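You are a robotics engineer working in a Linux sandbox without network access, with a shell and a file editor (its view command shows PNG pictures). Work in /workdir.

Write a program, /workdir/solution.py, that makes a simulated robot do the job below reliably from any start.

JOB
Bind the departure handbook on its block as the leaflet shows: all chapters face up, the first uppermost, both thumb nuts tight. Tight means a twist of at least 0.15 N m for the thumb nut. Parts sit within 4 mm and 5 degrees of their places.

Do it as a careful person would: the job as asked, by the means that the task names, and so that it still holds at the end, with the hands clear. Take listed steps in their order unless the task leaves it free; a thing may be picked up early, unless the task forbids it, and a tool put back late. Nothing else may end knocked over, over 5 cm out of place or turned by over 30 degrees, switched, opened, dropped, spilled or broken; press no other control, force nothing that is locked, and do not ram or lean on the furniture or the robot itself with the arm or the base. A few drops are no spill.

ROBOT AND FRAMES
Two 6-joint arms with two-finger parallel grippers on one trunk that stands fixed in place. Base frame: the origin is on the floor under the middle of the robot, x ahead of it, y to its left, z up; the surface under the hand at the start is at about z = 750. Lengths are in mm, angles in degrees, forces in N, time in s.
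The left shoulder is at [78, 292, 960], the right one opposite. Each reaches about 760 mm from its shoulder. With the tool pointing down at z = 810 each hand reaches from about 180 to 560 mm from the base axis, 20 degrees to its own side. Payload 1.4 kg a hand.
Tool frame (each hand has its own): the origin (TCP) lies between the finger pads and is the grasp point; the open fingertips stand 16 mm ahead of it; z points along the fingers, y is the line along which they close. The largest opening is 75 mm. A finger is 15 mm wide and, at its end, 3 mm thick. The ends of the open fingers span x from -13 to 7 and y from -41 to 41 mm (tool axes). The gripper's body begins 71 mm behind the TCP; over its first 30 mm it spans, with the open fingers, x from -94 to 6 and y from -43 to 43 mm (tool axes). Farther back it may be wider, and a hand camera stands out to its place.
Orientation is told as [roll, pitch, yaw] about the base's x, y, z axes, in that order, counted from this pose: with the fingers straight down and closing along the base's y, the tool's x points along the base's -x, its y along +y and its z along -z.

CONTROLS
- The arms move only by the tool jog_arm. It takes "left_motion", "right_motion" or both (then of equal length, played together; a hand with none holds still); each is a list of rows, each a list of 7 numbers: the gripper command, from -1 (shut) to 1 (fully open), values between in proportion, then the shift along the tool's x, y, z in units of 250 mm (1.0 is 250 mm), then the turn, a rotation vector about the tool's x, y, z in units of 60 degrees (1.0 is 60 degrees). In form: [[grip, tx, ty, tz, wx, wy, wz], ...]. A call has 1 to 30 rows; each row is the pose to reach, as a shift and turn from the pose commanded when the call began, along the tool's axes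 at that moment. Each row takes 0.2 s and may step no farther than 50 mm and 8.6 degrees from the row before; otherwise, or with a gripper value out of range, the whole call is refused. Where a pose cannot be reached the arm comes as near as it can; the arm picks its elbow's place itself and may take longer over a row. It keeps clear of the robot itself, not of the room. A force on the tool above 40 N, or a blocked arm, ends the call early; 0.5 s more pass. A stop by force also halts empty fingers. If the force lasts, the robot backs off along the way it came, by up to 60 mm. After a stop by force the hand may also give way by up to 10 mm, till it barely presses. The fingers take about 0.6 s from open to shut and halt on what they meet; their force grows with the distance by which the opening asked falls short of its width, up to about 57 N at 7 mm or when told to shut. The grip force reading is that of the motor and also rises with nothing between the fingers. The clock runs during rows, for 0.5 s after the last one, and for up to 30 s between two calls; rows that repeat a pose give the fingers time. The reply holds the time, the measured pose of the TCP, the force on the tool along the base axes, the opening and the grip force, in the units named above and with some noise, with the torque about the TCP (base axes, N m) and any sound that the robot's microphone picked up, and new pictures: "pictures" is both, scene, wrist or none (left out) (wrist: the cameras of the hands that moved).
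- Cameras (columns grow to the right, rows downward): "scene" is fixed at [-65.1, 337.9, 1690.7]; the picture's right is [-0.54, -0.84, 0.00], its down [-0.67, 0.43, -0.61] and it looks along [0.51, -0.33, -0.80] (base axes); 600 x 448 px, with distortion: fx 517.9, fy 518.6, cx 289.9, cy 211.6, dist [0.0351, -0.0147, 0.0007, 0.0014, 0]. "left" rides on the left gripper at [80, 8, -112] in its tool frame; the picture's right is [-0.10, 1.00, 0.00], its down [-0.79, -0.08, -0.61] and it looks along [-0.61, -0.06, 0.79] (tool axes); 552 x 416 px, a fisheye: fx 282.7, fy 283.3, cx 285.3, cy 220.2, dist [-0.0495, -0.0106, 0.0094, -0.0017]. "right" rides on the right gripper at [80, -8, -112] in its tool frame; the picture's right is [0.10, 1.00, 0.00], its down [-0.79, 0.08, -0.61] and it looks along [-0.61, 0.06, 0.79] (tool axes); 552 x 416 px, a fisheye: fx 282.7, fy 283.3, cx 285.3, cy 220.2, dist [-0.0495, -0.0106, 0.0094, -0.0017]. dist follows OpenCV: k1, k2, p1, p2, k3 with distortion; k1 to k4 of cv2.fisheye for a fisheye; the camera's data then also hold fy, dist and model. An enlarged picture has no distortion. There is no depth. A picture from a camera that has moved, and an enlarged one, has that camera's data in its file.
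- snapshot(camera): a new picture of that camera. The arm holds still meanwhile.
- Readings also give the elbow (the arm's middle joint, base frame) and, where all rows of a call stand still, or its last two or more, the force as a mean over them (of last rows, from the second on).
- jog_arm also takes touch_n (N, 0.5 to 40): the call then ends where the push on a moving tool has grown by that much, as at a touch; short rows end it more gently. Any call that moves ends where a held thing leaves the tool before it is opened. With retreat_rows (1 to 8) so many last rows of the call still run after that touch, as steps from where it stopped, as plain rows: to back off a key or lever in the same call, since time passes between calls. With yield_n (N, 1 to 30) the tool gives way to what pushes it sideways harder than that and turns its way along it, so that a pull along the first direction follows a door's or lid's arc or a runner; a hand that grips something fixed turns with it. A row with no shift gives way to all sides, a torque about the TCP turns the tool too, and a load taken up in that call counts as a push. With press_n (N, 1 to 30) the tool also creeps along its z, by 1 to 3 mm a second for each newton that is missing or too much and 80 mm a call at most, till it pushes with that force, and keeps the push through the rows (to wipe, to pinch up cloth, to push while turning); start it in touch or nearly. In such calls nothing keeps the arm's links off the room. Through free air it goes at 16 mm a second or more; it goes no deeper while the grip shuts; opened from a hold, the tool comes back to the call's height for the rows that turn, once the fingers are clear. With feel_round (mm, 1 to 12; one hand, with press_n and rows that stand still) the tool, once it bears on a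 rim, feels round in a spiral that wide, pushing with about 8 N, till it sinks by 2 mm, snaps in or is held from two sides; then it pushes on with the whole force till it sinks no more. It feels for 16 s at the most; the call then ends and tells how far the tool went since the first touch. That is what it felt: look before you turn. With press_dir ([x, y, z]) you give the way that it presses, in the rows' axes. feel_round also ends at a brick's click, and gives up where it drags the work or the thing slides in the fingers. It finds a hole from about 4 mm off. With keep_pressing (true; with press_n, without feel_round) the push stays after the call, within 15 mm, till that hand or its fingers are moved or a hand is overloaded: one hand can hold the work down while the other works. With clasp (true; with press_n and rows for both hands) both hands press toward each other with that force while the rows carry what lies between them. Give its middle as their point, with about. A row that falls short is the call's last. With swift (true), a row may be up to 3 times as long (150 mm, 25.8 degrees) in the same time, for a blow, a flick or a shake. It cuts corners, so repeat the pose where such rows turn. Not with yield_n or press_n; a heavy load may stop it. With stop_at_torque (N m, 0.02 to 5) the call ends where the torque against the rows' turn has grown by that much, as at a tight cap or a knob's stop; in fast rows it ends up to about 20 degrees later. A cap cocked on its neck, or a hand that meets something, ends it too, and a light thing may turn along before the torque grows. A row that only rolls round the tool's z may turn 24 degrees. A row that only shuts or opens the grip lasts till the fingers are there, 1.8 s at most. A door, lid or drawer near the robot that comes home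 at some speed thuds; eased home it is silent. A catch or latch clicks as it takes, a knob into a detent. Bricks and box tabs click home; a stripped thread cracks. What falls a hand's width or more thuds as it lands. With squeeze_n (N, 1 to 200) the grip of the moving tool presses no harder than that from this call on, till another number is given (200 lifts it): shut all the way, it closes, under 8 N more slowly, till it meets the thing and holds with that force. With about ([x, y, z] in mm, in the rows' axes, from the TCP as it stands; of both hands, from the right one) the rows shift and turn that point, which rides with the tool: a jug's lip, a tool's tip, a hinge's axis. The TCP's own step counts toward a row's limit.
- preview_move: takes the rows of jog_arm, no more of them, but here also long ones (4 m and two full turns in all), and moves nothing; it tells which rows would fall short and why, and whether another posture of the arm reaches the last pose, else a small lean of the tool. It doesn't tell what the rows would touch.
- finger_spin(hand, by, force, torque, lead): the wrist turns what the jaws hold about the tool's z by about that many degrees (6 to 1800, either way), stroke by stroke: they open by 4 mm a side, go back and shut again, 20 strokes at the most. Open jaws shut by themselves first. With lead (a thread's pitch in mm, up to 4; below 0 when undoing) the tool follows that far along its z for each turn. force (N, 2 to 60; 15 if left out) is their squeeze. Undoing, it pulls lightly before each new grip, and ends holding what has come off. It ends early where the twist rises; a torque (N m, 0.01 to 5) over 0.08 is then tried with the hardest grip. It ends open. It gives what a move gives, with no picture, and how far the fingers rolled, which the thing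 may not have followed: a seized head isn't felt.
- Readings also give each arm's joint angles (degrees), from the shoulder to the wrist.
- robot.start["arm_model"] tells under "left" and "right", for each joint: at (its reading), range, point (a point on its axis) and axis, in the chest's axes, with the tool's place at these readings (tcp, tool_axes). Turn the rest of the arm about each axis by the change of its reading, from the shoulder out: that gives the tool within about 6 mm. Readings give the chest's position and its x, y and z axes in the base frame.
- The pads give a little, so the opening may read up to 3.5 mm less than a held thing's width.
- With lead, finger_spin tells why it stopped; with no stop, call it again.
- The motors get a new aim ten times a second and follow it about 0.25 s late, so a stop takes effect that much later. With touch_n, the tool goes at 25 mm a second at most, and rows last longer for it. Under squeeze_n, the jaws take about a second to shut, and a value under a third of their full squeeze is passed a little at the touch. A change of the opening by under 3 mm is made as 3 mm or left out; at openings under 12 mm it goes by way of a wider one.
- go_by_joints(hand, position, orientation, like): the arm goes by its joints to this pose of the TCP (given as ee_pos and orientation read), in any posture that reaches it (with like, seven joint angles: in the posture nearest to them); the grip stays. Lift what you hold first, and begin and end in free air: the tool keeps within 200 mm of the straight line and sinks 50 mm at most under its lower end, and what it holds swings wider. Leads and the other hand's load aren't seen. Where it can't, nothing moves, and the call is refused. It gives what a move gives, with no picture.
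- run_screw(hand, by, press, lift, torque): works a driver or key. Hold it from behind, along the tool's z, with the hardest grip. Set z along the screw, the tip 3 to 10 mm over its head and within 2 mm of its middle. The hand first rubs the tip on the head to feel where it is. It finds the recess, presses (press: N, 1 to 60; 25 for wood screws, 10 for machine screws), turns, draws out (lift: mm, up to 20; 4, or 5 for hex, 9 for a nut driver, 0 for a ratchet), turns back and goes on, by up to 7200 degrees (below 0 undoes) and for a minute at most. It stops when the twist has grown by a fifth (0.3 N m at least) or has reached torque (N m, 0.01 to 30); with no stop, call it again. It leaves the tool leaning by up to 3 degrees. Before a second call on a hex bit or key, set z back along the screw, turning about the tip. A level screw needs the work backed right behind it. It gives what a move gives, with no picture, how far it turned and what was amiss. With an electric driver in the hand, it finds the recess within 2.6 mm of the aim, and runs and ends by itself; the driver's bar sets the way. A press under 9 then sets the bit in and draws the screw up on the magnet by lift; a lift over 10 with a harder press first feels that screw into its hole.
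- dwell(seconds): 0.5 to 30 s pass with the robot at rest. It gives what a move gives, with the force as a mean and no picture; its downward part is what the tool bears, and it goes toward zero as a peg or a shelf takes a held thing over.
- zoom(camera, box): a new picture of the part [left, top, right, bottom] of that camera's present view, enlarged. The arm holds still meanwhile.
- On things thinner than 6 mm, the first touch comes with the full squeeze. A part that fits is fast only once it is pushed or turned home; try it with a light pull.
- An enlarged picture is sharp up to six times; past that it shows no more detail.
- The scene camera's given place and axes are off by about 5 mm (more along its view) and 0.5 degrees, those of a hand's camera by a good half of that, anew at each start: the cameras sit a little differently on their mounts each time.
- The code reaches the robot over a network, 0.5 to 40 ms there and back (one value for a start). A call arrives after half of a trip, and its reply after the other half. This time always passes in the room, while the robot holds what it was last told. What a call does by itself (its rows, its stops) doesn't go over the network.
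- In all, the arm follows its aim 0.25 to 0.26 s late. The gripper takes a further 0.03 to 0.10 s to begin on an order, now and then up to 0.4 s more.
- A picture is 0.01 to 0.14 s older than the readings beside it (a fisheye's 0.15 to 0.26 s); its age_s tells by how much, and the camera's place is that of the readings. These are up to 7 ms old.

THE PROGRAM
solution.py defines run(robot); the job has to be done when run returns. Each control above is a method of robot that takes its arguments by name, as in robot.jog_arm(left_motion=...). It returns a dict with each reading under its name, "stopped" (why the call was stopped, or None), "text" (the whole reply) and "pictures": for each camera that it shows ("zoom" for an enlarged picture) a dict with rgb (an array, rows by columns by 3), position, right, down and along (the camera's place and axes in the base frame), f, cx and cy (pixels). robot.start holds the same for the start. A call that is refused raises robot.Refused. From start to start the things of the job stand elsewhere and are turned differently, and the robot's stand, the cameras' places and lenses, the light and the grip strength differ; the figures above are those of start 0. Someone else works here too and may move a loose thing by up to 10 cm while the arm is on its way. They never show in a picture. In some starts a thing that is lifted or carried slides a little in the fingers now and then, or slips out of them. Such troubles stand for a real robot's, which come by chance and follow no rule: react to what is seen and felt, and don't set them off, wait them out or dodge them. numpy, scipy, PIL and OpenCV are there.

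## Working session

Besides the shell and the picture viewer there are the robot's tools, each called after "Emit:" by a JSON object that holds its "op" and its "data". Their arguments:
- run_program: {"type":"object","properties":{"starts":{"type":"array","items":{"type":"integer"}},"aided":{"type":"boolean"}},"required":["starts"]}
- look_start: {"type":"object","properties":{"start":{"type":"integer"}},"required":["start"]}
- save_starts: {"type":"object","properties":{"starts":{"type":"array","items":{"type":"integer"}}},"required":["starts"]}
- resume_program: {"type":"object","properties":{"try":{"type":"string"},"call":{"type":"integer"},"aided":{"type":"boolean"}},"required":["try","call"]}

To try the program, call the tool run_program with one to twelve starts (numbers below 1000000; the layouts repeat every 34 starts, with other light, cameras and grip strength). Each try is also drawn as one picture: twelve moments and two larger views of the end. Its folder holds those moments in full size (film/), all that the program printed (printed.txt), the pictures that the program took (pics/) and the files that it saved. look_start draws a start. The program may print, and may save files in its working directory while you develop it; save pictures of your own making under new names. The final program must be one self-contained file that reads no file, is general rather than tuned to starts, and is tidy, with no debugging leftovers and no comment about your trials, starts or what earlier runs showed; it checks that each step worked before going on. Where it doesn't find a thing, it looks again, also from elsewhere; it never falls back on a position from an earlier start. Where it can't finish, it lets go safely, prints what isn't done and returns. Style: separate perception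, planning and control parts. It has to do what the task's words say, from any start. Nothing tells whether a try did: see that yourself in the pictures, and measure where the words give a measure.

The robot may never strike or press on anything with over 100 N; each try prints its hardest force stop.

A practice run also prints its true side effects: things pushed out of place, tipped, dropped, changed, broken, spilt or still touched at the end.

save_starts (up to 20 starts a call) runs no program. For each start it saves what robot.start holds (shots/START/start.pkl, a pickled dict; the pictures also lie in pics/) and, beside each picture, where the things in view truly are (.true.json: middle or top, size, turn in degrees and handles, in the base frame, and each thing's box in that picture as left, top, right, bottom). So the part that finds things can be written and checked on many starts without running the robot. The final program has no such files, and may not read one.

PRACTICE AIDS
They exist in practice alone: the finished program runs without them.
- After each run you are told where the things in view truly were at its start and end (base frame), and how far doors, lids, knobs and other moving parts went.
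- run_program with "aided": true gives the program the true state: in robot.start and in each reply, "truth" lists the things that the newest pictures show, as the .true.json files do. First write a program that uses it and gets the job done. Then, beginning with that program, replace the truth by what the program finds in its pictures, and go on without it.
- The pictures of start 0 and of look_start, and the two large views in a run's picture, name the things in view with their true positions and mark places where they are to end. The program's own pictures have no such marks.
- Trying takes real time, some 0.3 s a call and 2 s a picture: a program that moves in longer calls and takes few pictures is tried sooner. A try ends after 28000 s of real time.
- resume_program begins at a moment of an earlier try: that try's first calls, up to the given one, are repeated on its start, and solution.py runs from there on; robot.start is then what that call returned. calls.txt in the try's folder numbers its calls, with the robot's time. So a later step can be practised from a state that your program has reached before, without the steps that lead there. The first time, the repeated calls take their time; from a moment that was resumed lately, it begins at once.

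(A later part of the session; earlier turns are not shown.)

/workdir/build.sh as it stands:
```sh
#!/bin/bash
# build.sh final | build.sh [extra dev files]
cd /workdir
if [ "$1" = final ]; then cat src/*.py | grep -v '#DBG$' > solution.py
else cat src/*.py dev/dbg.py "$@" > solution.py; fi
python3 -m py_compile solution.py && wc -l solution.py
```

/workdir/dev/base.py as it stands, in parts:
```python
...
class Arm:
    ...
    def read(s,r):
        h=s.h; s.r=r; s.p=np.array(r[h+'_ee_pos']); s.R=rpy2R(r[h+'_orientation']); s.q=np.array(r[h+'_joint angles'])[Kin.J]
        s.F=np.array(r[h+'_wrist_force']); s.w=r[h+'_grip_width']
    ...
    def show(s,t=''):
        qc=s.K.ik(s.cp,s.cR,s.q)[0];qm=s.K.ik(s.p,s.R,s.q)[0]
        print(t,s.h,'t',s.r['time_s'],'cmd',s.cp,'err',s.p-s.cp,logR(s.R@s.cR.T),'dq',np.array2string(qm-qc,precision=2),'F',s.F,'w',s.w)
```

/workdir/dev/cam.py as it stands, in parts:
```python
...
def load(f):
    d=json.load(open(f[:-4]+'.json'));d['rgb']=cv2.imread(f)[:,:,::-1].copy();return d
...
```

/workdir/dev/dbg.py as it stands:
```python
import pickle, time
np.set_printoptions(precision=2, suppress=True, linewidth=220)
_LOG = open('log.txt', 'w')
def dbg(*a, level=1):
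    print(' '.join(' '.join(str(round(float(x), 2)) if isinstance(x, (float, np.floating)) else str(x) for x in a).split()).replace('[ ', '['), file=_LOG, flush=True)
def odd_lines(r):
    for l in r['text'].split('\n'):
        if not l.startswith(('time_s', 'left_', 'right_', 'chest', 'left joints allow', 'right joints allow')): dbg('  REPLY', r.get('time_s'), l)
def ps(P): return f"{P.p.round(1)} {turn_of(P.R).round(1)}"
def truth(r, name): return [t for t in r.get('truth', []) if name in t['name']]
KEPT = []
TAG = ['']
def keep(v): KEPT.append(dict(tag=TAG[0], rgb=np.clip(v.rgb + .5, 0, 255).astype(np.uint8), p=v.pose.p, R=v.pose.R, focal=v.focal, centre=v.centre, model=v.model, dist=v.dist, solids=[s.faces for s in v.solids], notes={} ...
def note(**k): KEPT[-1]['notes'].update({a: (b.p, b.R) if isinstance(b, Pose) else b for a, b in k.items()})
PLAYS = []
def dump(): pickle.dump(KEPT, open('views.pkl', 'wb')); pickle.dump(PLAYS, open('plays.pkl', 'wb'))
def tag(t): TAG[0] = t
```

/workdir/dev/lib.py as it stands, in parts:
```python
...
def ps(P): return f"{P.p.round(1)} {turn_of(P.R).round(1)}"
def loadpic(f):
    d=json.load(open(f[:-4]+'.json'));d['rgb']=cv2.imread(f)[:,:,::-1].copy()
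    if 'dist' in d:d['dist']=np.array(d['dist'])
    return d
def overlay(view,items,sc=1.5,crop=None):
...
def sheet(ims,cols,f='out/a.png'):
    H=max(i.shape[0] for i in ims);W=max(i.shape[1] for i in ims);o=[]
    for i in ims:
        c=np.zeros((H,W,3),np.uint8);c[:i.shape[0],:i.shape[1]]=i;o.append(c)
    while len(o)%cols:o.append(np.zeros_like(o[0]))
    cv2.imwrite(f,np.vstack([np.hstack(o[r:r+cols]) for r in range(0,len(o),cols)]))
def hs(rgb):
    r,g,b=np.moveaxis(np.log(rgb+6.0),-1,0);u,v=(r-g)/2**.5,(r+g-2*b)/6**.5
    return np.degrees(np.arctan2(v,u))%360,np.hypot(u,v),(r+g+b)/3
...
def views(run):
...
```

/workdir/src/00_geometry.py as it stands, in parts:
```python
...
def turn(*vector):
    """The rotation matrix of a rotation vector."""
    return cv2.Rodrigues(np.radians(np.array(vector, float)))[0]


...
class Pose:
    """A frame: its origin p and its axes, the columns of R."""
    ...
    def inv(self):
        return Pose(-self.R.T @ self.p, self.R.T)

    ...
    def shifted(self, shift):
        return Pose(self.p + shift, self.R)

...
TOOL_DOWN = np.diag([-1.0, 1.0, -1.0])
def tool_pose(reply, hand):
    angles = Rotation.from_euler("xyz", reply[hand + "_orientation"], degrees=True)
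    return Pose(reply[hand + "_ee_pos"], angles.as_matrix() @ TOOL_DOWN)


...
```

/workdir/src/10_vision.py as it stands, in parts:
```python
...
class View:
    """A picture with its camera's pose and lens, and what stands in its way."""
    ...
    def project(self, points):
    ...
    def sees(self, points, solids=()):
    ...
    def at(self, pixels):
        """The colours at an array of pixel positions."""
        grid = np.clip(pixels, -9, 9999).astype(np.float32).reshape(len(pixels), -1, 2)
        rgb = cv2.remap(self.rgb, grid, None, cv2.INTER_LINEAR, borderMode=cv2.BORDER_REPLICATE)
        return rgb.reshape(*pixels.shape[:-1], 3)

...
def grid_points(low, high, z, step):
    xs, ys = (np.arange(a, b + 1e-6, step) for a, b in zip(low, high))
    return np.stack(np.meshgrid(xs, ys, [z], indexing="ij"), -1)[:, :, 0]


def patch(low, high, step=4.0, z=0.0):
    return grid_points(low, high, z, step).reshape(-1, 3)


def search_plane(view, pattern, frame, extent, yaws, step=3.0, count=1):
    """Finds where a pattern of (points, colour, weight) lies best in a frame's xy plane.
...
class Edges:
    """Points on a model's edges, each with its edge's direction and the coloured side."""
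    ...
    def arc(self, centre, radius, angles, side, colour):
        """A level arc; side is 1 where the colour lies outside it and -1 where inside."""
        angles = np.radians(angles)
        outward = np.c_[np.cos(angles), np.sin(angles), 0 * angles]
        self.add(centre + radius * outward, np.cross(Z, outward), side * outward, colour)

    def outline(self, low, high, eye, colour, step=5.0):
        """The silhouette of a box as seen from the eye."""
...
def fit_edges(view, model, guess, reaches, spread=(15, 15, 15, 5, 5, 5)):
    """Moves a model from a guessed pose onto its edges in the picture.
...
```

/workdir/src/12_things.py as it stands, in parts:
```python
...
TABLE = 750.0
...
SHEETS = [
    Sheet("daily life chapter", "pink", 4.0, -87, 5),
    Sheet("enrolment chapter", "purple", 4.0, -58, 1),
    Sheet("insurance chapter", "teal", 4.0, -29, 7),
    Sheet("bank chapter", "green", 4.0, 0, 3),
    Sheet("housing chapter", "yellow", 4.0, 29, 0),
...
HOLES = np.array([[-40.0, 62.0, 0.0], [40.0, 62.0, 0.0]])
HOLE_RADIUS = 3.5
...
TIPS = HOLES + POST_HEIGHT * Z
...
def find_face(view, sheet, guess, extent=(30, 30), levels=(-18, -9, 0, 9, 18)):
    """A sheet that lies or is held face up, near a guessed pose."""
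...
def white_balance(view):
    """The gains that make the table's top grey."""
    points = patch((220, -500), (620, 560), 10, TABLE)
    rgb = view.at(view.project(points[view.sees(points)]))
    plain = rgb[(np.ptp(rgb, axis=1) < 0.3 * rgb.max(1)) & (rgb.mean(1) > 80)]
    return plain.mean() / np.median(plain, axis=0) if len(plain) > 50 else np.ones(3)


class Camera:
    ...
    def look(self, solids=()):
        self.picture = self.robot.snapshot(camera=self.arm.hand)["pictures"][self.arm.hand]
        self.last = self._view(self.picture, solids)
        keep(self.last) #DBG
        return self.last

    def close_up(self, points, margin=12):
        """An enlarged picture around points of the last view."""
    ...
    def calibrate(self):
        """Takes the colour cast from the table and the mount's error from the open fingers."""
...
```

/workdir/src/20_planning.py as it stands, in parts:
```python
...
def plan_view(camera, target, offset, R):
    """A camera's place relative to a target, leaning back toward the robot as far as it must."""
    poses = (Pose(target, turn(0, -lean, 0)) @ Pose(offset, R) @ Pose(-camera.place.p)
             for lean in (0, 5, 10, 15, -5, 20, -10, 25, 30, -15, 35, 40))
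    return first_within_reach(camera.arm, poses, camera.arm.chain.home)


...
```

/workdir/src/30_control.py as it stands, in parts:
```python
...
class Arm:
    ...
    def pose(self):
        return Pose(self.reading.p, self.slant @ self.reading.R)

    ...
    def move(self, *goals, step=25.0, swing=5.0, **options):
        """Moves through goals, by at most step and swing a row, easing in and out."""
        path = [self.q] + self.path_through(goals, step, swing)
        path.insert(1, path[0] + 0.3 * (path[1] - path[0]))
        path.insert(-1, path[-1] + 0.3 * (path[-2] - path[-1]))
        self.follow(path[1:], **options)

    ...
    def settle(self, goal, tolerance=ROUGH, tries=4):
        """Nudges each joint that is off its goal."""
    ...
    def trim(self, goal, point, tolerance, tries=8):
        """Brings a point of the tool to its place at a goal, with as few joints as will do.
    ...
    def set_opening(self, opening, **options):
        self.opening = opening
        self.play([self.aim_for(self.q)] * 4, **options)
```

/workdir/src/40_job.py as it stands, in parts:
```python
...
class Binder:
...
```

View /workdir/out/a.png

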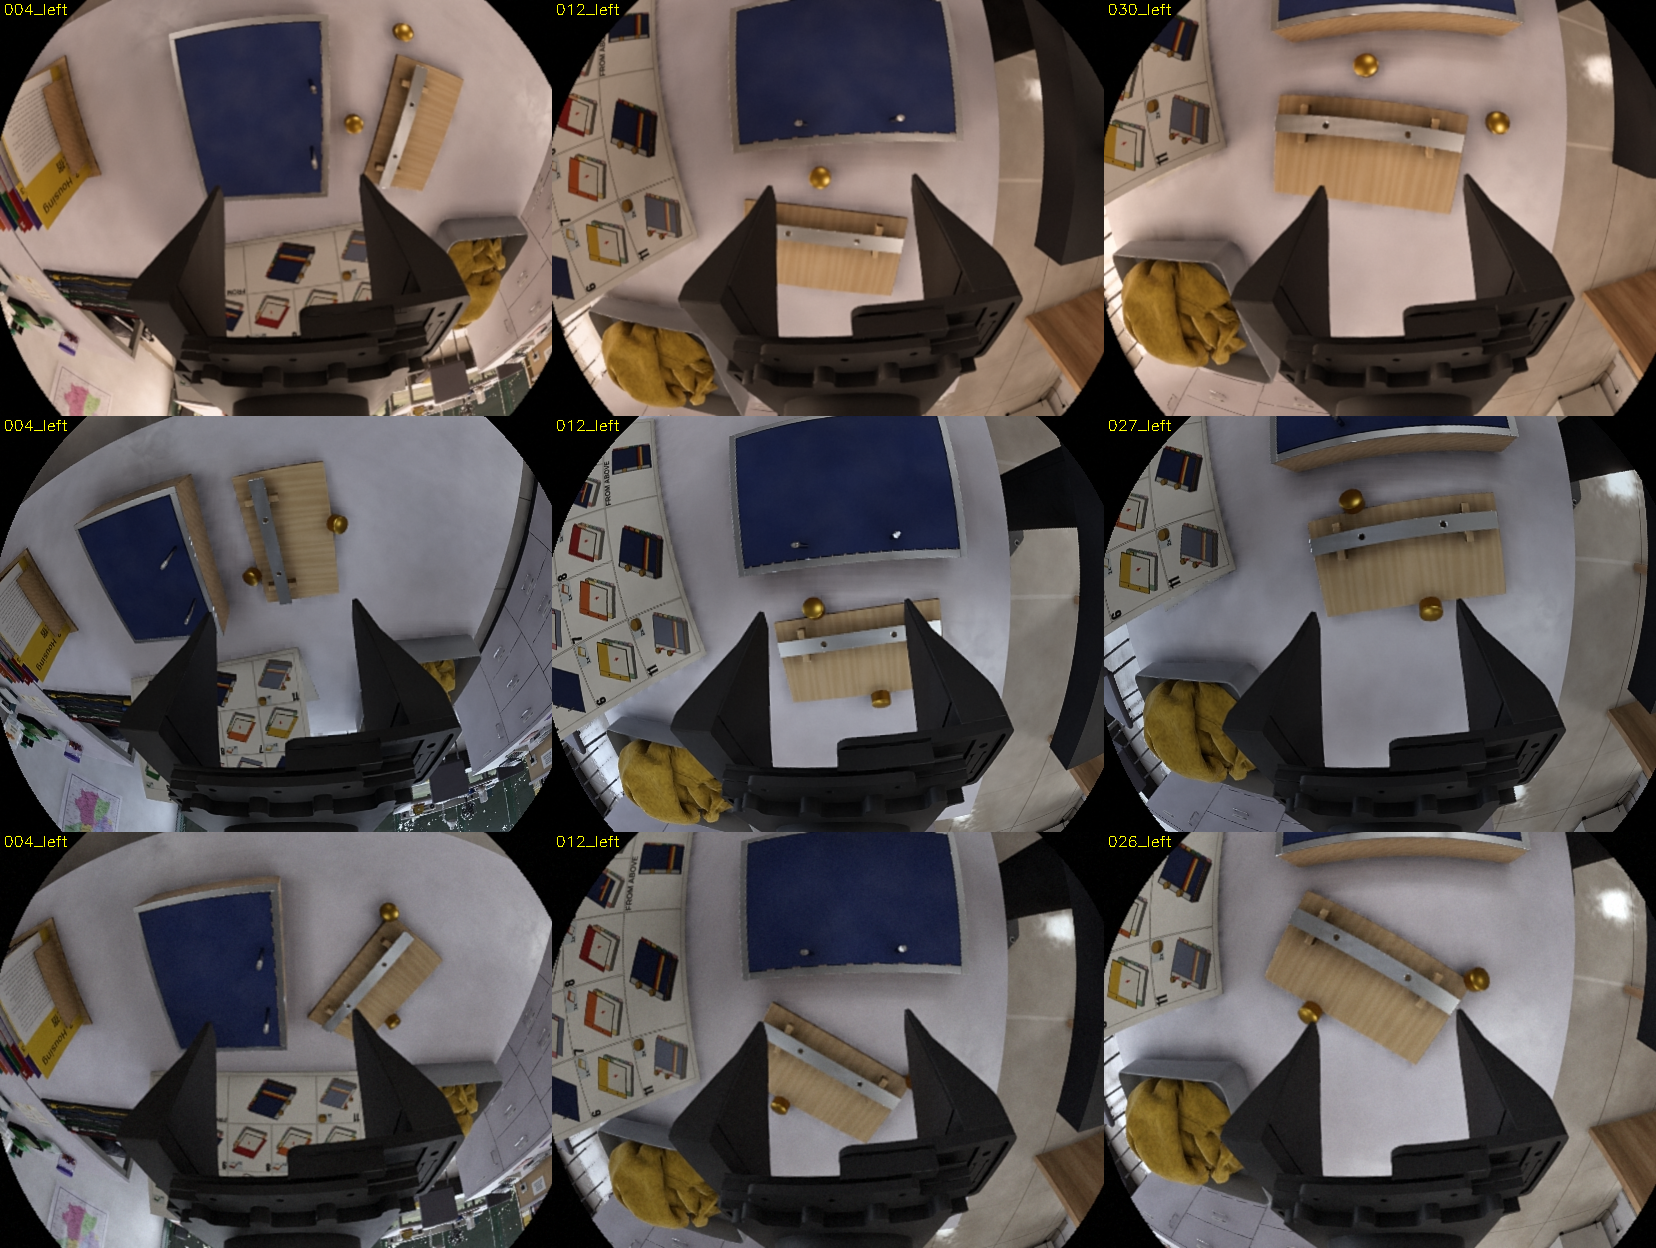

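```bash
cd /workdir && cat > dev/layouts.py <<'E'
import json,glob,numpy as np
LAY=[]
for s in range(34):
    th={}
    for f in glob.glob(f'/workdir/shots/{s}/pics/*.true.json'):
        for t in json.load(open(f))['things']: th[(t['name'],tuple(t['centre']))]=t
    g=lambda n:[t for k,t in th.items() if k[0]==n]
    b=g('back cover')[0];st=g('clamping strip')
    if st:
        st=st[0];a=np.radians(st['yaw']+90);R=np.array([[np.cos(a),-np.sin(a)],[np.sin(a),np.cos(a)]]);c=np.array(st['centre'][:2])+R@[0,25]
    else: c=None
    LAY.append(dict(book=b['centre'],board=None if c is None else (*c,np.degrees(a)),nuts=[(n['centre'],None if c is None else ((np.array(n['centre'][:2])-c)@R).round().astype(int).tolist(),n['tilt']) for n in g('thumb nut')]))
if __name__=='__main__':
    for s,l in enumerate(LAY):
        if s>13:print(s,np.int_(l['book'][:2]),l['board'] and np.int_(l['board']),*[(np.int_(a).tolist(),b,c) for a,b,c in l['nuts']])
E
python3 dev/layouts.py; cat > /tmp/a.py <<'E'
exec(open('dev/lib.py').read())
V=views('013_start3');v=V[-1]
cv2.imwrite('out/b.png',cv2.resize(v.rgb[:,:,::-1],None,fx=1.6,fy=1.6,interpolation=cv2.INTER_CUBIC))
E
python3 /tmp/a.py; head -8 runs/013_start3/log.txt; tail -12 runs/013_start3/log.txt
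```

```text
14 [458 219] [439 419   1] ([516, 469, 765], [77, 48], 0) ([555, 341, 757], [114, -81], 0)
15 [408  69] [421 285 -12] ([434, 191, 757], [32, -90], 0) ([504, 284, 765], [81, 16], 0)
16 [458 169] [462 359 -18] ([370, 419, 763], [-106, 28], 48) ([438, 430, 763], [-45, 59], 36)
17 [408 269] [390 474   9] ([327, 517, 765], [-56, 52], 0) ([410, 391, 757], [7, -86], 0)
18 [508 169] [560 377  28] ([453, 350, 762], [-107, 26], 28) ([605, 416, 765], [58, 13], 0)
19 [408 119] [435 310   5] ([466, 353, 765], [34, 39], 0) ([353, 365, 763], [-78, 61], 36)
20 [458 269] [438 432  -1] ([389, 474, 765], [-50, 40], 0) ([484, 495, 762], [44, 63], 28)
21 [508 219] [547 397   1] ([448, 426, 765], [-99, 30], 0) ([620, 468, 757], [74, 69], 0)
22 [458 169] [454 348  -3] ([353, 427, 757], [-105, 73], 0) ([435, 391, 765], [-21, 41], 0)
23 [458 169] [507 360   2] ([432, 373, 765], [-75, 15], 0) ([546, 417, 765], [41, 55], 0)
24 [458 119] [479 343   3] ([438, 244, 757], [-47, -98], 0) ([385, 366, 765], [-93, 27], 0)
25 [458 119] [448 319 -10] ([483, 364, 765], [26, 50], 0) ([572, 362, 757], [114, 63], 0)
26 [458 219] [472 452 -17] ([498, 340, 757], [58, -100], 0) ([548, 457, 765], [71, 26], 0)
27 [408 119] [395 328  -2] ([346, 340, 765], [-50, 9], 0) ([320, 243, 757], [-73, -89], 0)
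28 [408 119] [393 317 -10] ([493, 323, 765], [97, 23], 0) ([349, 349, 765], [-49, 23], 0)
29 [458 169] [445 374   6] ([568, 291, 757], [113, -96], 0) ([419, 424, 765], [-21, 52], 0)
30 [458 269] [458 460   0] ([356, 389, 757], [-102, -71], 0) ([518, 396, 762], [60, -64], 26)
31 [508 219] [494 454  17] ([471, 342, 757], [-56, -101], 0) ([424, 342, 757], [-101, -87], 0)
32 [458 169] [504 381 -33] ([386, 385, 762], [-101, -62], 31) ([563, 419, 762], [29, 63], 28)
33 [508 119] [553 316 -11] ([549, 332, 765], [-8, 14], 0) ([623, 367, 762], [58, 63], 30)
calibrate left [0.94 1.01 0.96] [4. 2.1 -7.9] [-0. 0.3 -0.1] 0.98
book [411.2 121. 808.9] [-0. -0. 0.5] 0.91
calibrate right [0.96 1.02 0.97] [2.7 0.1 -6. ] [0.1 -0. -0.1] 0.88
sorter [408.2 -304.2 901.8] [0. -0. -10.1] 0.75
book [409.5 117.6 811.2] [-0. -0. 0.4] 0.97 [-0.3 -1.92 -0. ]
===== daily life chapter 9.0
grasp (51.99609899562522, (45, 0, 26, 3, [26, 27, 50, 67, 81], [3, 4, 13, 24, 32]))
sorter [408. -306.8 903.6] [0. -0. -10.6] 0.76 [1.15 -1.17 0. ]
miss [0.9 -0.6 0.9 -1. ]
trim [-0.9 0.8 0.4 0.2 0.1 0.3] [0.12 0. 0. 0. 0. 0.15] [0.16 0.1 -0.08 -0.12 0.05 0.03]
align 389.1 [3.3 -2.3 4.4] [-8.2 -0.2 -0.5] 0.97 bias [4. 3.3 5.7] [1.1 -0. 0.5]
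miss [2.8 -2.1 2.8 -2.7]
trim [-2.8 2.4 0.6 0.2 0.3 0.5] [0.35 0. 0. 0. 0. 0.41] [0.08 -0.08 0.06 0.02 0.02 0.6 ]
align 390.8 [2.7 -1.6 5.6] [-7.9 0.3 -0.4] 0.98 bias [3.9 3.1 5.8] [1.2 -0.1 0.5]
miss [2.1 -1.4 2.1 -2.1]
trim [-2.1 1.7 -0.7 -0.1 -0.3 0.5] [0.27 0. 0. 0. 0. -0.26] [0.28 0.01 -0. -0.01 0.09 -0.09]
align 393.0 [0.6 -0.1 5.7] [-7.8 0.3 -0.2] 0.97 bias [3.9 3.2 5.7] [1. -0.2 0.5]
miss [-0.1 -0.1 -0.1 -0.4]
down 395.2 [-1. -1.5 -6.2] [-9.2 2.1 -0.1] 0.94 bias [4.4 2.9 5.2] [1. 0.1 0.4]
lies [-1.9 -1.2 -0.2] [0.3 -0.2 -0.8] 0.85[ WARN:0@0.592] global loadsave.cpp:1063 imwrite_ Unsupported depth image for selected encoder is fallbacked to CV_8U.
```

View /workdir/out/b.png

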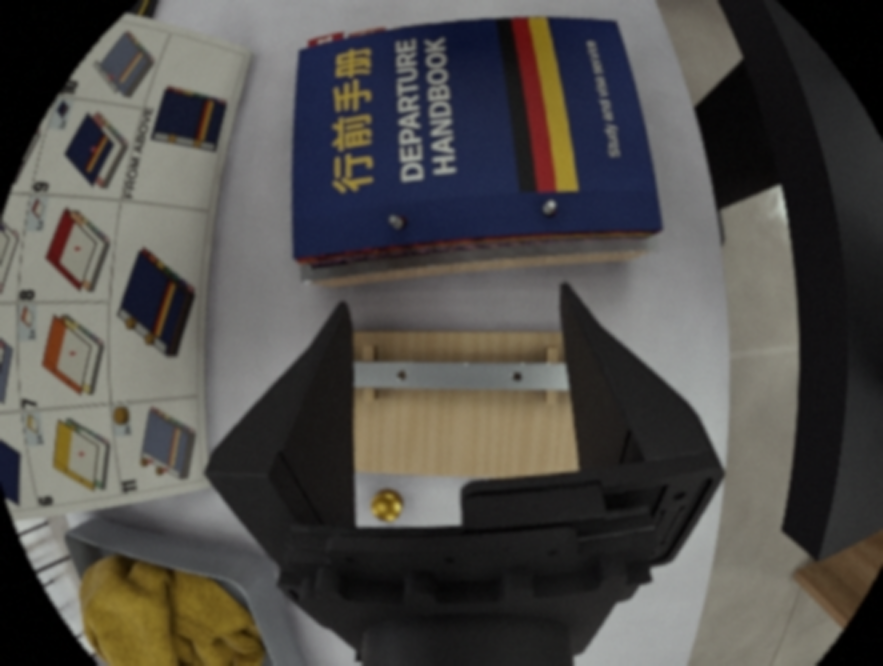

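```bash
cd /workdir && cat > /tmp/a.py <<'E'
exec(open('dev/lib.py').read())
ims=[]
for s in (2,11,15,32):
    f=sorted(glob.glob(f'runs/008_start{s}/pics/*_left.png'))[-1]
    v=View(loadpic(f));v=View(loadpic(f),balance=white_balance(v))
    around=patch((-115,-70),(115,70),3);x,y=around[:,0],around[:,1]
    ins=(abs(x)<100)&(abs(y)<55);st=(abs(x)<95)&(abs(y+25)<9)
    pat=[(around[ins&~st],'wood',1),(around[~ins],'wood',-.8),(around[st],'wood',-.3)]
    t=time.time();g,sc=search_plane(v,pat,Pose([460,350,758]),(200,200),range(-180,180,5),4)[0]
    def model(eye):
        e=Edges();e.outline((-100,-55,-8),(100,55,0),eye,'wood');return e
    B,sup=fit_edges(v,model,g,(16,10,6,3));print(s,ps(g),sc,ps(B),sup,time.time()-t)
    G=B@grid_points((-125,-80),(125,80),16,0.35)
    ims.append(np.clip(v.at(v.project(G).reshape(*G.shape[:2],2))[:,:,::-1],0,255).astype(np.uint8).transpose(1,0,2)[::-1])
    for nm,P in (('wood',patch((-90,0),(90,45))),('strip',patch((-90,-31),(90,-19),3,16)),('table',patch((-90,75),(90,95),3,-8))):
        P=B@P;P=P[v.sees(P)];h,sa,l=hs(v.at(v.project(P)));print('  ',nm,*[np.percentile(a,[5,50,95]).round(2) for a in (h,sa,l)])
sheet(ims,2)
E
python3 /tmp/a.py
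```

```text
2 [444. 430. 758.] [  0.   0. -15.] 0.8085569143295288 [442.6 430.7 756.4] [  1.    0.2 -12.5] 0.8870967741935484 0.23369145393371582
   wood [73.04 73.7  74.54] [0.27 0.31 0.35] [4.78 4.9  4.97]
   strip [ 77.89  94.44 175.51] [0.02 0.04 0.09] [4.67 4.95 5.12]
   table [ 54.25 232.27 237.96] [0.02 0.03 0.14] [3.45 5.2  5.22]
11 [444. 266. 758.] [0. 0. 5.] 0.8367813229560852 [449.2 267.1 754.9] [0.8 5.7 5.3] 0.8548387096774194 0.2605423927307129
   wood [72.7  73.84 74.62] [0.28 0.32 0.35] [4.5  4.64 4.72]
   strip [117.29 171.4  221.58] [0.02 0.03 0.05] [4.37 4.6  4.68]
   table [100.92 213.19 282.95] [0.01 0.01 0.03] [3.24 4.95 5.03]
15 [436. 290. 758.] [  0.   0. -10.] 0.6973440647125244 [434.1 292.3 753.7] [  0.2  -3.7 -12.8] 0.717741935483871 0.1970987319946289
   wood [67.49 72.58 75.78] [0.22 0.26 0.6 ] [4.14 5.05 5.11]
   strip [117.06 185.14 224.99] [0.01 0.02 0.04] [4.88 4.99 5.52]
   table [ 40.15 231.92 256.88] [0.01 0.01 0.08] [3.79 5.32 5.35]
32 [496. 374. 758.] [  0.   0. -35.] 0.8210842609405518 [496.7 372.4 756.2] [ -1.    2.9 -35.3] 0.8203125 0.25682568550109863
   wood [70.64 73.12 74.62] [0.3  0.33 0.36] [4.58 4.76 4.86]
   strip [115.16 162.57 221.67] [0.01 0.03 0.04] [4.52 4.82 5.12]
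   table [ 64.68 233.21 263.64] [0.01 0.02 0.1 ] [3.59 5.13 5.16]
```

View /workdir/out/a.png

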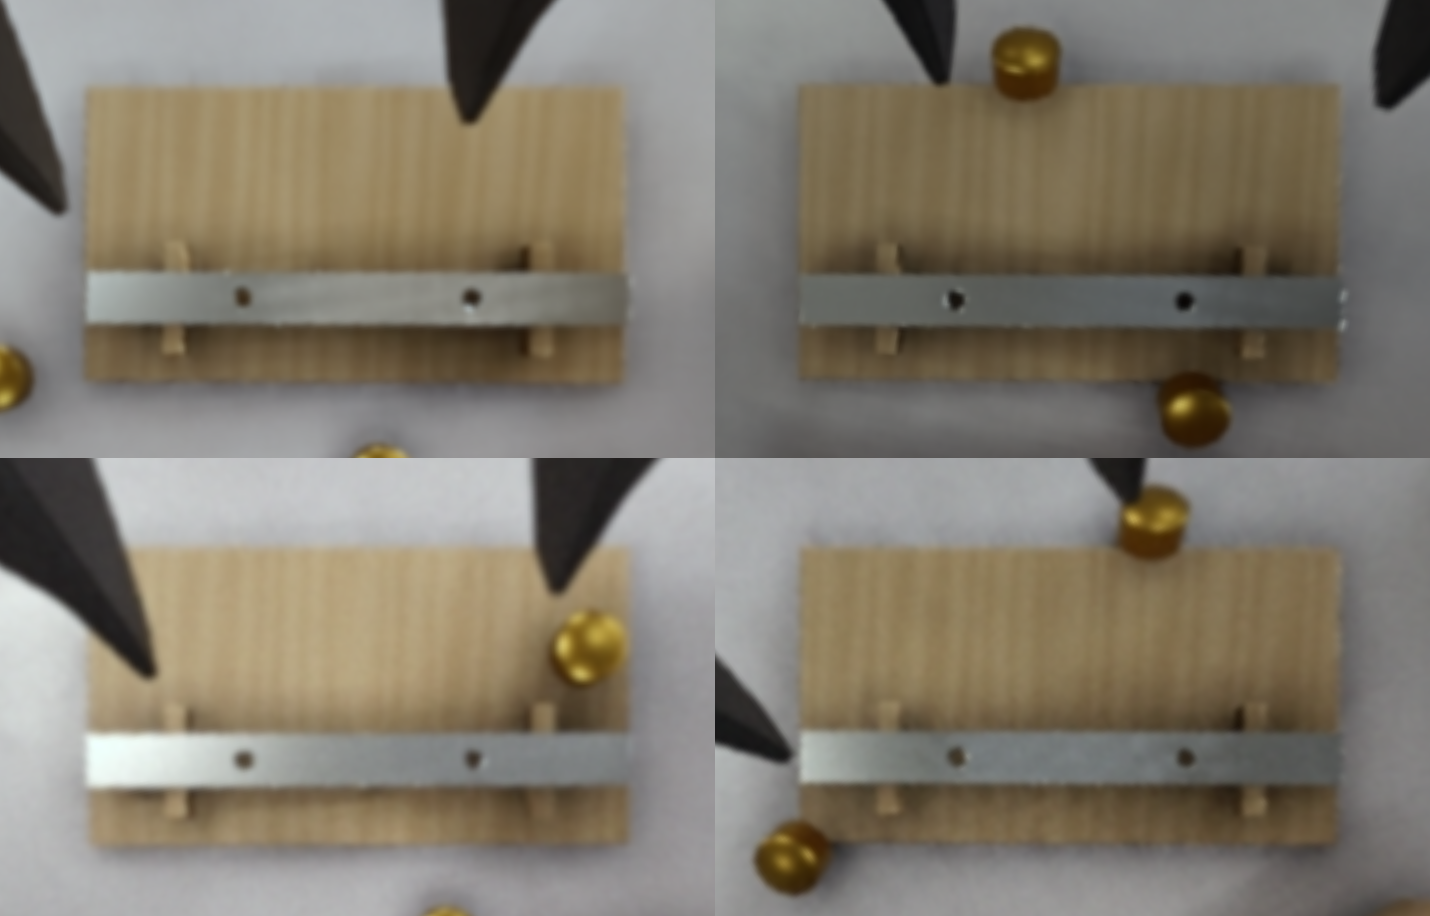

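```bash
cd /workdir && cat > src/14_fasteners.py <<'E'
# The board's frame lies in the middle of its top, the strip's in its middle; x runs along them.
BOARD_HALF, BOARD_LEVEL = np.array([100.0, 55.0]), 758.0
STRIP_HALF = np.array([95.0, 9.0, 2.0])
STRIP_ON_RAILS = Pose([0, -25, 14])


def board_model(eye):
    edges = Edges()
    edges.outline((*-BOARD_HALF, TABLE - BOARD_LEVEL), (*BOARD_HALF, 0), eye, "wood")
    return edges


def find_board(view, near, extent=(220, 220)):
    around = patch(-BOARD_HALF - 15, BOARD_HALF + 15, 3)
    inside = (np.abs(around[:, :2]) < BOARD_HALF).all(1)
    pattern = [(around[inside], "wood", 1.0), (around[~inside], "wood", -0.8)]
    guess, _ = search_plane(view, pattern, Pose([*near[:2], BOARD_LEVEL]), extent, range(-85, 91, 5), 4)[0]
    return fit_edges(view, board_model, guess, (16, 10, 6, 3), (10, 10, 6, 0.7, 0.7, 4))


def strip_model(eye):
    edges = Edges()
    edges.outline(-STRIP_HALF, STRIP_HALF, eye, "grey", 4.0)
    edges.keep(np.abs(edges.rows[:, 1, 0]) > 0.5)
    for hole in HOLES * X:
        near = np.degrees(np.arctan2(*(eye - hole)[1::-1]))
        edges.arc(hole + STRIP_HALF * Z, HOLE_RADIUS, near + np.arange(-60, 61, 15), 1, "grey")
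    return edges


E
cat > dev/resume.py <<'E'
def boot(robot, n, book, slant=(0,0,0)):
    print('start keys', [k for k in robot.start if not k.startswith(('left_','right_'))], list(robot.start.get('pictures',{})))
    s=pickle.load(open(f'/workdir/shots/{n}/start.pkl','rb'))
    st=dict(s);st.update(robot.dwell(seconds=0.5));st['pictures']={}
    for h in ('left','right'):
        p=dict(s['pictures'][h]);T=tool_pose(st,h)@tool_pose(s,h).inv
        p['position']=T@p['position']
        for k in ('right','down','along'):p[k]=T.R@p[k]
        st['pictures'][h]=p
    robot.start=st
    B=Binder(robot);B.book=Pose(book);B.left.slant=turn(*slant);B.standing=[];B.stack=31.;B.right.opening=B.right.width
    B.left.opening=B.left.width if B.left.width>35 else 0
    return B
def run(robot):
    try: go(robot)
    finally: dump()
E
cat > dev/e6.py <<'E'
def go(robot):
    B=boot(robot,3,(409,117,813),(-.3,-1.9,0));L,E=B.left,B.left_eye
    L.move(plan_view(E,B.book@(-70,200,-55),300*Z,TOOL_DOWN),step=35,swing=7);tag('board')
    board,q=find_board(E.calibrate(),B.book@(0,200,0));dbg('board',ps(board),q)
    strip=board@STRIP_ON_RAILS
    strip,q=fit_edges(E.last,strip_model,strip,(10,6,3),(5,5,2,.5,.5,3));dbg('strip',ps(strip),q)
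    G=Pose([0,0,9],TOOL_DOWN);L.opening=40
    L.move((strip@G).shifted(35*Z));L.settle((strip@G).shifted(35*Z),tries=2);tag('pre')
    strip,q=fit_edges(E.look(),strip_model,strip,(16,10,6,3),(5,5,3,.5,.5,2));dbg('strip',ps(strip),q);note(S=strip)
    b2,q=fit_edges(E.last,board_model,board,(16,10,6,3),(5,5,5,2,2,2));dbg('board',ps(b2),q)
    L.move(strip@G,step=8);L.trim(strip@G,np.zeros(3),(2,1.5,1.5,.7,.7,1),4);dbg('at',ps((strip@G).inv@L.pose))
    tag('at');strip,q=fit_edges(E.look(),strip_model,strip,(10,6,3),(5,5,3,.5,.5,2));dbg('strip',ps(strip),q);note(S=strip)
    G=strip.inv@L.pose;L.set_opening(0);dbg('shut',L.width,L.force)
    L.move(L.pose.shifted((900-L.pose.p[2])*Z),step=16);dbg('lifted',L.width,L.force,L.lag[:,0])
    for dy,h in ((60,12),(20,8),(0,6)):
        P=B.book@Pose([0,62+dy,48+h])@G;L.move(P,step=12,swing=4);L.settle(P,tries=2);tag(f'hover{dy}')
        s,q=fit_edges(E.look(),strip_model,L.pose@G.inv,(10,6,3),(3,2,3,.5,1,2));dbg('held',ps(s.inv@L.pose@Pose(R=TOOL_DOWN)),q);note(S=s,book=B.book)
        E.close_up(B.book@TIPS,16)
    E.close_up(B.book@TIPS[:1],40)
E
./build.sh dev/resume.py dev/e6.py
```

```text
1161 solution.py
```

Emit:
{"op": "resume_program", "data": {"try": "013_start3", "call": 243}}

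```text
start 3: the program ran to its end; ended at 432 s after 24 calls; force stops 0; side effects: book strip is still touched; picture: runs/014_start3/film.png
truly, at the start (base frame, mm): daily life chapter middle [397.0, -349.0, 835.0], turned 122.0 degrees; enrolment chapter middle [418.0, -230.0, 835.0], turned 111.0 degrees; insurance chapter middle [386.0, -408.0, 835.0], turned 97.0 degrees; bank chapter middle [407.0, -290.0, 835.0], turned 80.0 degrees; housing chapter middle [423.0, -201.0, 835.0], turned 63.0 degrees; flight chapter middle [392.0, -378.0, 835.0], turned 49.0 degrees; visa chapter middle [412.0, -260.0, 835.0], turned 38.0 degrees; front cover middle [402.0, -319.0, 830.0], turned 80.0 degrees; clamping strip middle [429.0, 274.0, 772.0], turned -95.0 degrees; thumb nut middle [352.0, 379.0, 757.0], turned -149.0 degrees; thumb nut middle [497.0, 376.0, 757.0], turned -158.0 degrees; back cover middle [408.0, 119.0, 835.0], turned -90.0 degrees; binding block middle [408.0, 120.0, 782.0], turned -90.0 degrees; chapter sorter middle [405.0, -305.0, 778.0], turned -100.0 degrees; fastener board middle [431.0, 299.0, 760.0], turned -95.0 degrees
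truly, at the end (base frame, mm): daily life chapter middle [406.0, 113.0, 815.0], turned -91.0 degrees; enrolment chapter middle [406.0, 113.0, 819.0], turned -91.0 degrees; insurance chapter middle [406.0, 113.0, 823.0], turned -91.0 degrees; bank chapter middle [406.0, 113.0, 827.0], turned -91.0 degrees; housing chapter middle [406.0, 113.0, 831.0], turned -91.0 degrees; flight chapter middle [407.0, 114.0, 835.0], turned -90.0 degrees; visa chapter middle [406.0, 114.0, 839.0], turned -91.0 degrees; front cover middle [406.0, 118.0, 843.0], turned -91.0 degrees; clamping strip middle [408.0, 180.0, 867.0], turned -91.0 degrees; thumb nut middle [352.0, 379.0, 757.0], turned -149.0 degrees; thumb nut middle [497.0, 376.0, 757.0], turned -158.0 degrees; back cover middle [408.0, 119.0, 835.0], turned -90.0 degrees; binding block middle [408.0, 120.0, 782.0], turned -90.0 degrees; fastener board middle [431.0, 299.0, 760.0], turned -95.0 degrees; leaflet middle [731.0, 142.0, 883.0], turned -100.0 degrees; chapter sorter middle [405.0, -305.0, 778.0], turned -100.0 degrees
start keys ['stopped', 'text', 'time_s', 'chest position', 'chest axes', 'taken', 'pictures', 'arm_model'] ['left']
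```

```bash
cd /workdir && cat runs/014_start3/log.txt; cat > dev/show.py <<'E'
exec(open('/workdir/dev/lib.py').read())
# show.py run cols scale [python slice or tag list]
V=views(sys.argv[1]);sc=float(sys.argv[3])
for i,v in enumerate(V):v.i=i
if len(sys.argv)>4:
    a=sys.argv[4]
    V=eval(f'V[{a}]') if ':' in a else [v for v in V if v.tag in a.split(',') or str(v.i) in a.split(',')]
ims=[]
for v in V:
    im=overlay(v,[],sc);cv2.putText(im,f'{v.i} {v.tag}',(3,14),0,.5,(0,255,255));ims.append(im)
sheet(ims,int(sys.argv[2]))
E
python3 dev/show.py 014_start3 3 1 1:
```

```text
calibrate left [0.93 0.99 0.94] [4. 2.5 -7.7] [0. 0.2 -0. ] 0.93
board [432.5 299.2 756.4] [-0. -0.2 -5.4] 0.94
strip [430.7 273.7 770.2] [-0. -0.3 -5.4] 0.98
strip [430.7 273.7 772.9] [-0. -0.4 -5.1] 0.98
board [433.2 298.9 757.3] [0.2 -0.7 -5.2] 0.88
trim [-2.7 0.6 -2.5 0.3 0.5 0.1] [0. 0.26 0.29 -0. 0.19 0.15] [0.02 0.19 0.45 0.06 0.41 0.02]
at [1. 0.6 -0.1] [-0.2 0.2 0.1]
strip [429.7 274.2 771.5] [-0. -0.5 -4.9] 0.96
shut 16.9 [-1.7 0.6 -0.5]
lifted 16.9 [-0.9 0.4 -4.7] [-0.02 -0.32 -0.32 0.09 0.14 -0.07]
held [0.5 0.1 11.2] [0.2 0.7 -0.3] 0.87
held [0. -0.2 10.5] [0.2 0. -0.2] 0.73
held [0.4 0. 9.3] [0.1 -0.2 -0. ] 0.96
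```

View /workdir/out/a.png

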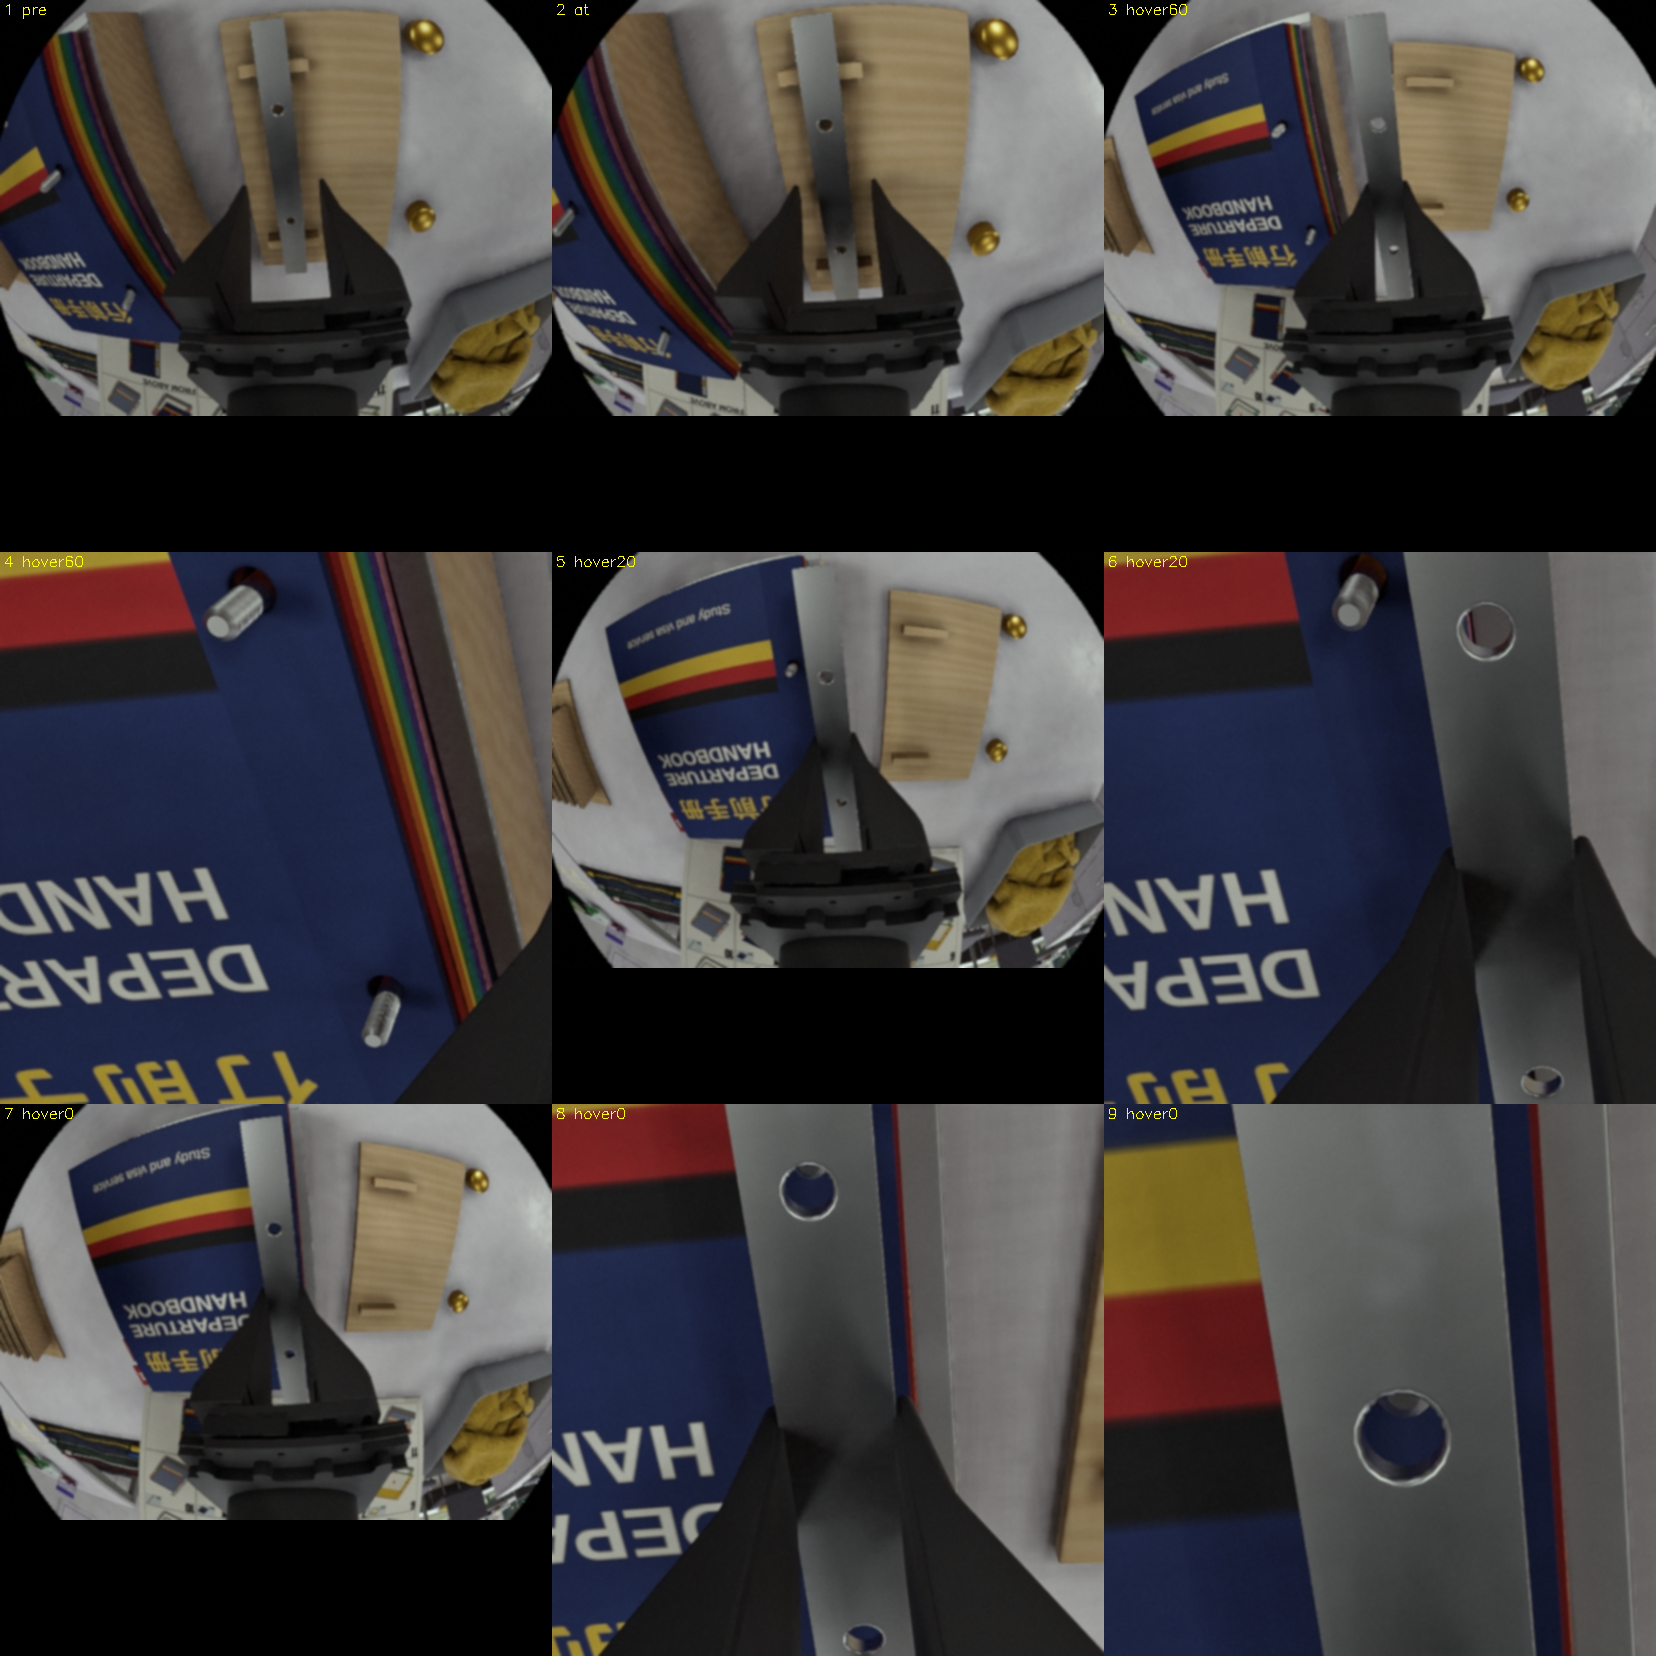

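```bash
cd /workdir && cat > /tmp/a.py <<'E'
exec(open('dev/lib.py').read())
V=views('014_start3');W=views('013_start3')
sh=SHEETS[-1]
for v,g in [(W[-1],W[-1].n['S']),(W[-3],W[-3].n['S'])]+[(V[i],Pose([408,118,843])) for i in (3,5,7)]:
    S,q=find_face(v,sh,g)
    xs=np.arange(-70,-5,.1);out=[]
    for y in (-50,0,35):
        P=S@np.array([[x,y+d,1.5] for x in xs for d in range(-8,9,2)]);c=v.at(v.project(P).reshape(len(xs),-1,2)).mean(1)
        gr=np.linalg.norm(c[8:]-c[:-8],axis=1);gr=np.convolve(gr,np.hanning(9),'same')
        pk=[i for i in range(15,len(gr)-15) if gr[i]==gr[i-15:i+16].max() and gr[i]>30];out.append(xs[4:-4][pk].round(1))
    ys=np.arange(35,58,.1);P=S@np.array([[-48+d,y,1.5] for y in ys for d in range(-2,3)]);c=v.at(v.project(P).reshape(len(ys),-1,2)).mean(1);gr=np.linalg.norm(c[8:]-c[:-8],axis=1)
    print(v.tag,ps(S),round(q,2),out,ys[4+gr.argmax()].round(1))
E
python3 /tmp/a.py
```

```text
check [407.3 116.9 840.6] [ 0.3 -0.2 -0.5] 0.85 [array([-57.6, -45.3, -34.4, -24.7]), array([-57.4, -45.3, -34.5, -24.5]), array([-57.3, -45.2, -34.4, -24.6])] 51.8
align [409.7 118.8 872.9] [-7.9  0.3  0.1] 0.99 [array([-57.7, -45.6, -34.9, -25.1]), array([-57.6, -45.6, -34.9, -25. ]), array([-57.6, -45.6, -34.9, -25.2])] 51.4
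hover60 [407.2 116.7 841.3] [ 0.5 -0.8 -0.7] 0.85 [array([-57.4, -45.3, -34.5]), array([-57.5, -45.4, -34.7, -24.9]), array([-57.5, -45.5, -34.8, -24.9])] 51.7
hover20 [407.1 112.5 841.7] [ 3.6 -1.4  0.1] 0.73 [array([-58.1, -45.8, -34.9]), array([-57.9, -45.9, -35.2, -25.1]), array([-57.8, -46. , -35.4, -25.6])] 57.3
hover0 [399.9  87.1 806.1] [-2.3 -1.1 -0.1] 0.62 [array([-46.8, -32.3, -19.3]), array([-46.2, -31.6, -18.4]), array([-45.8, -31. , -17.7])] 35.6
```

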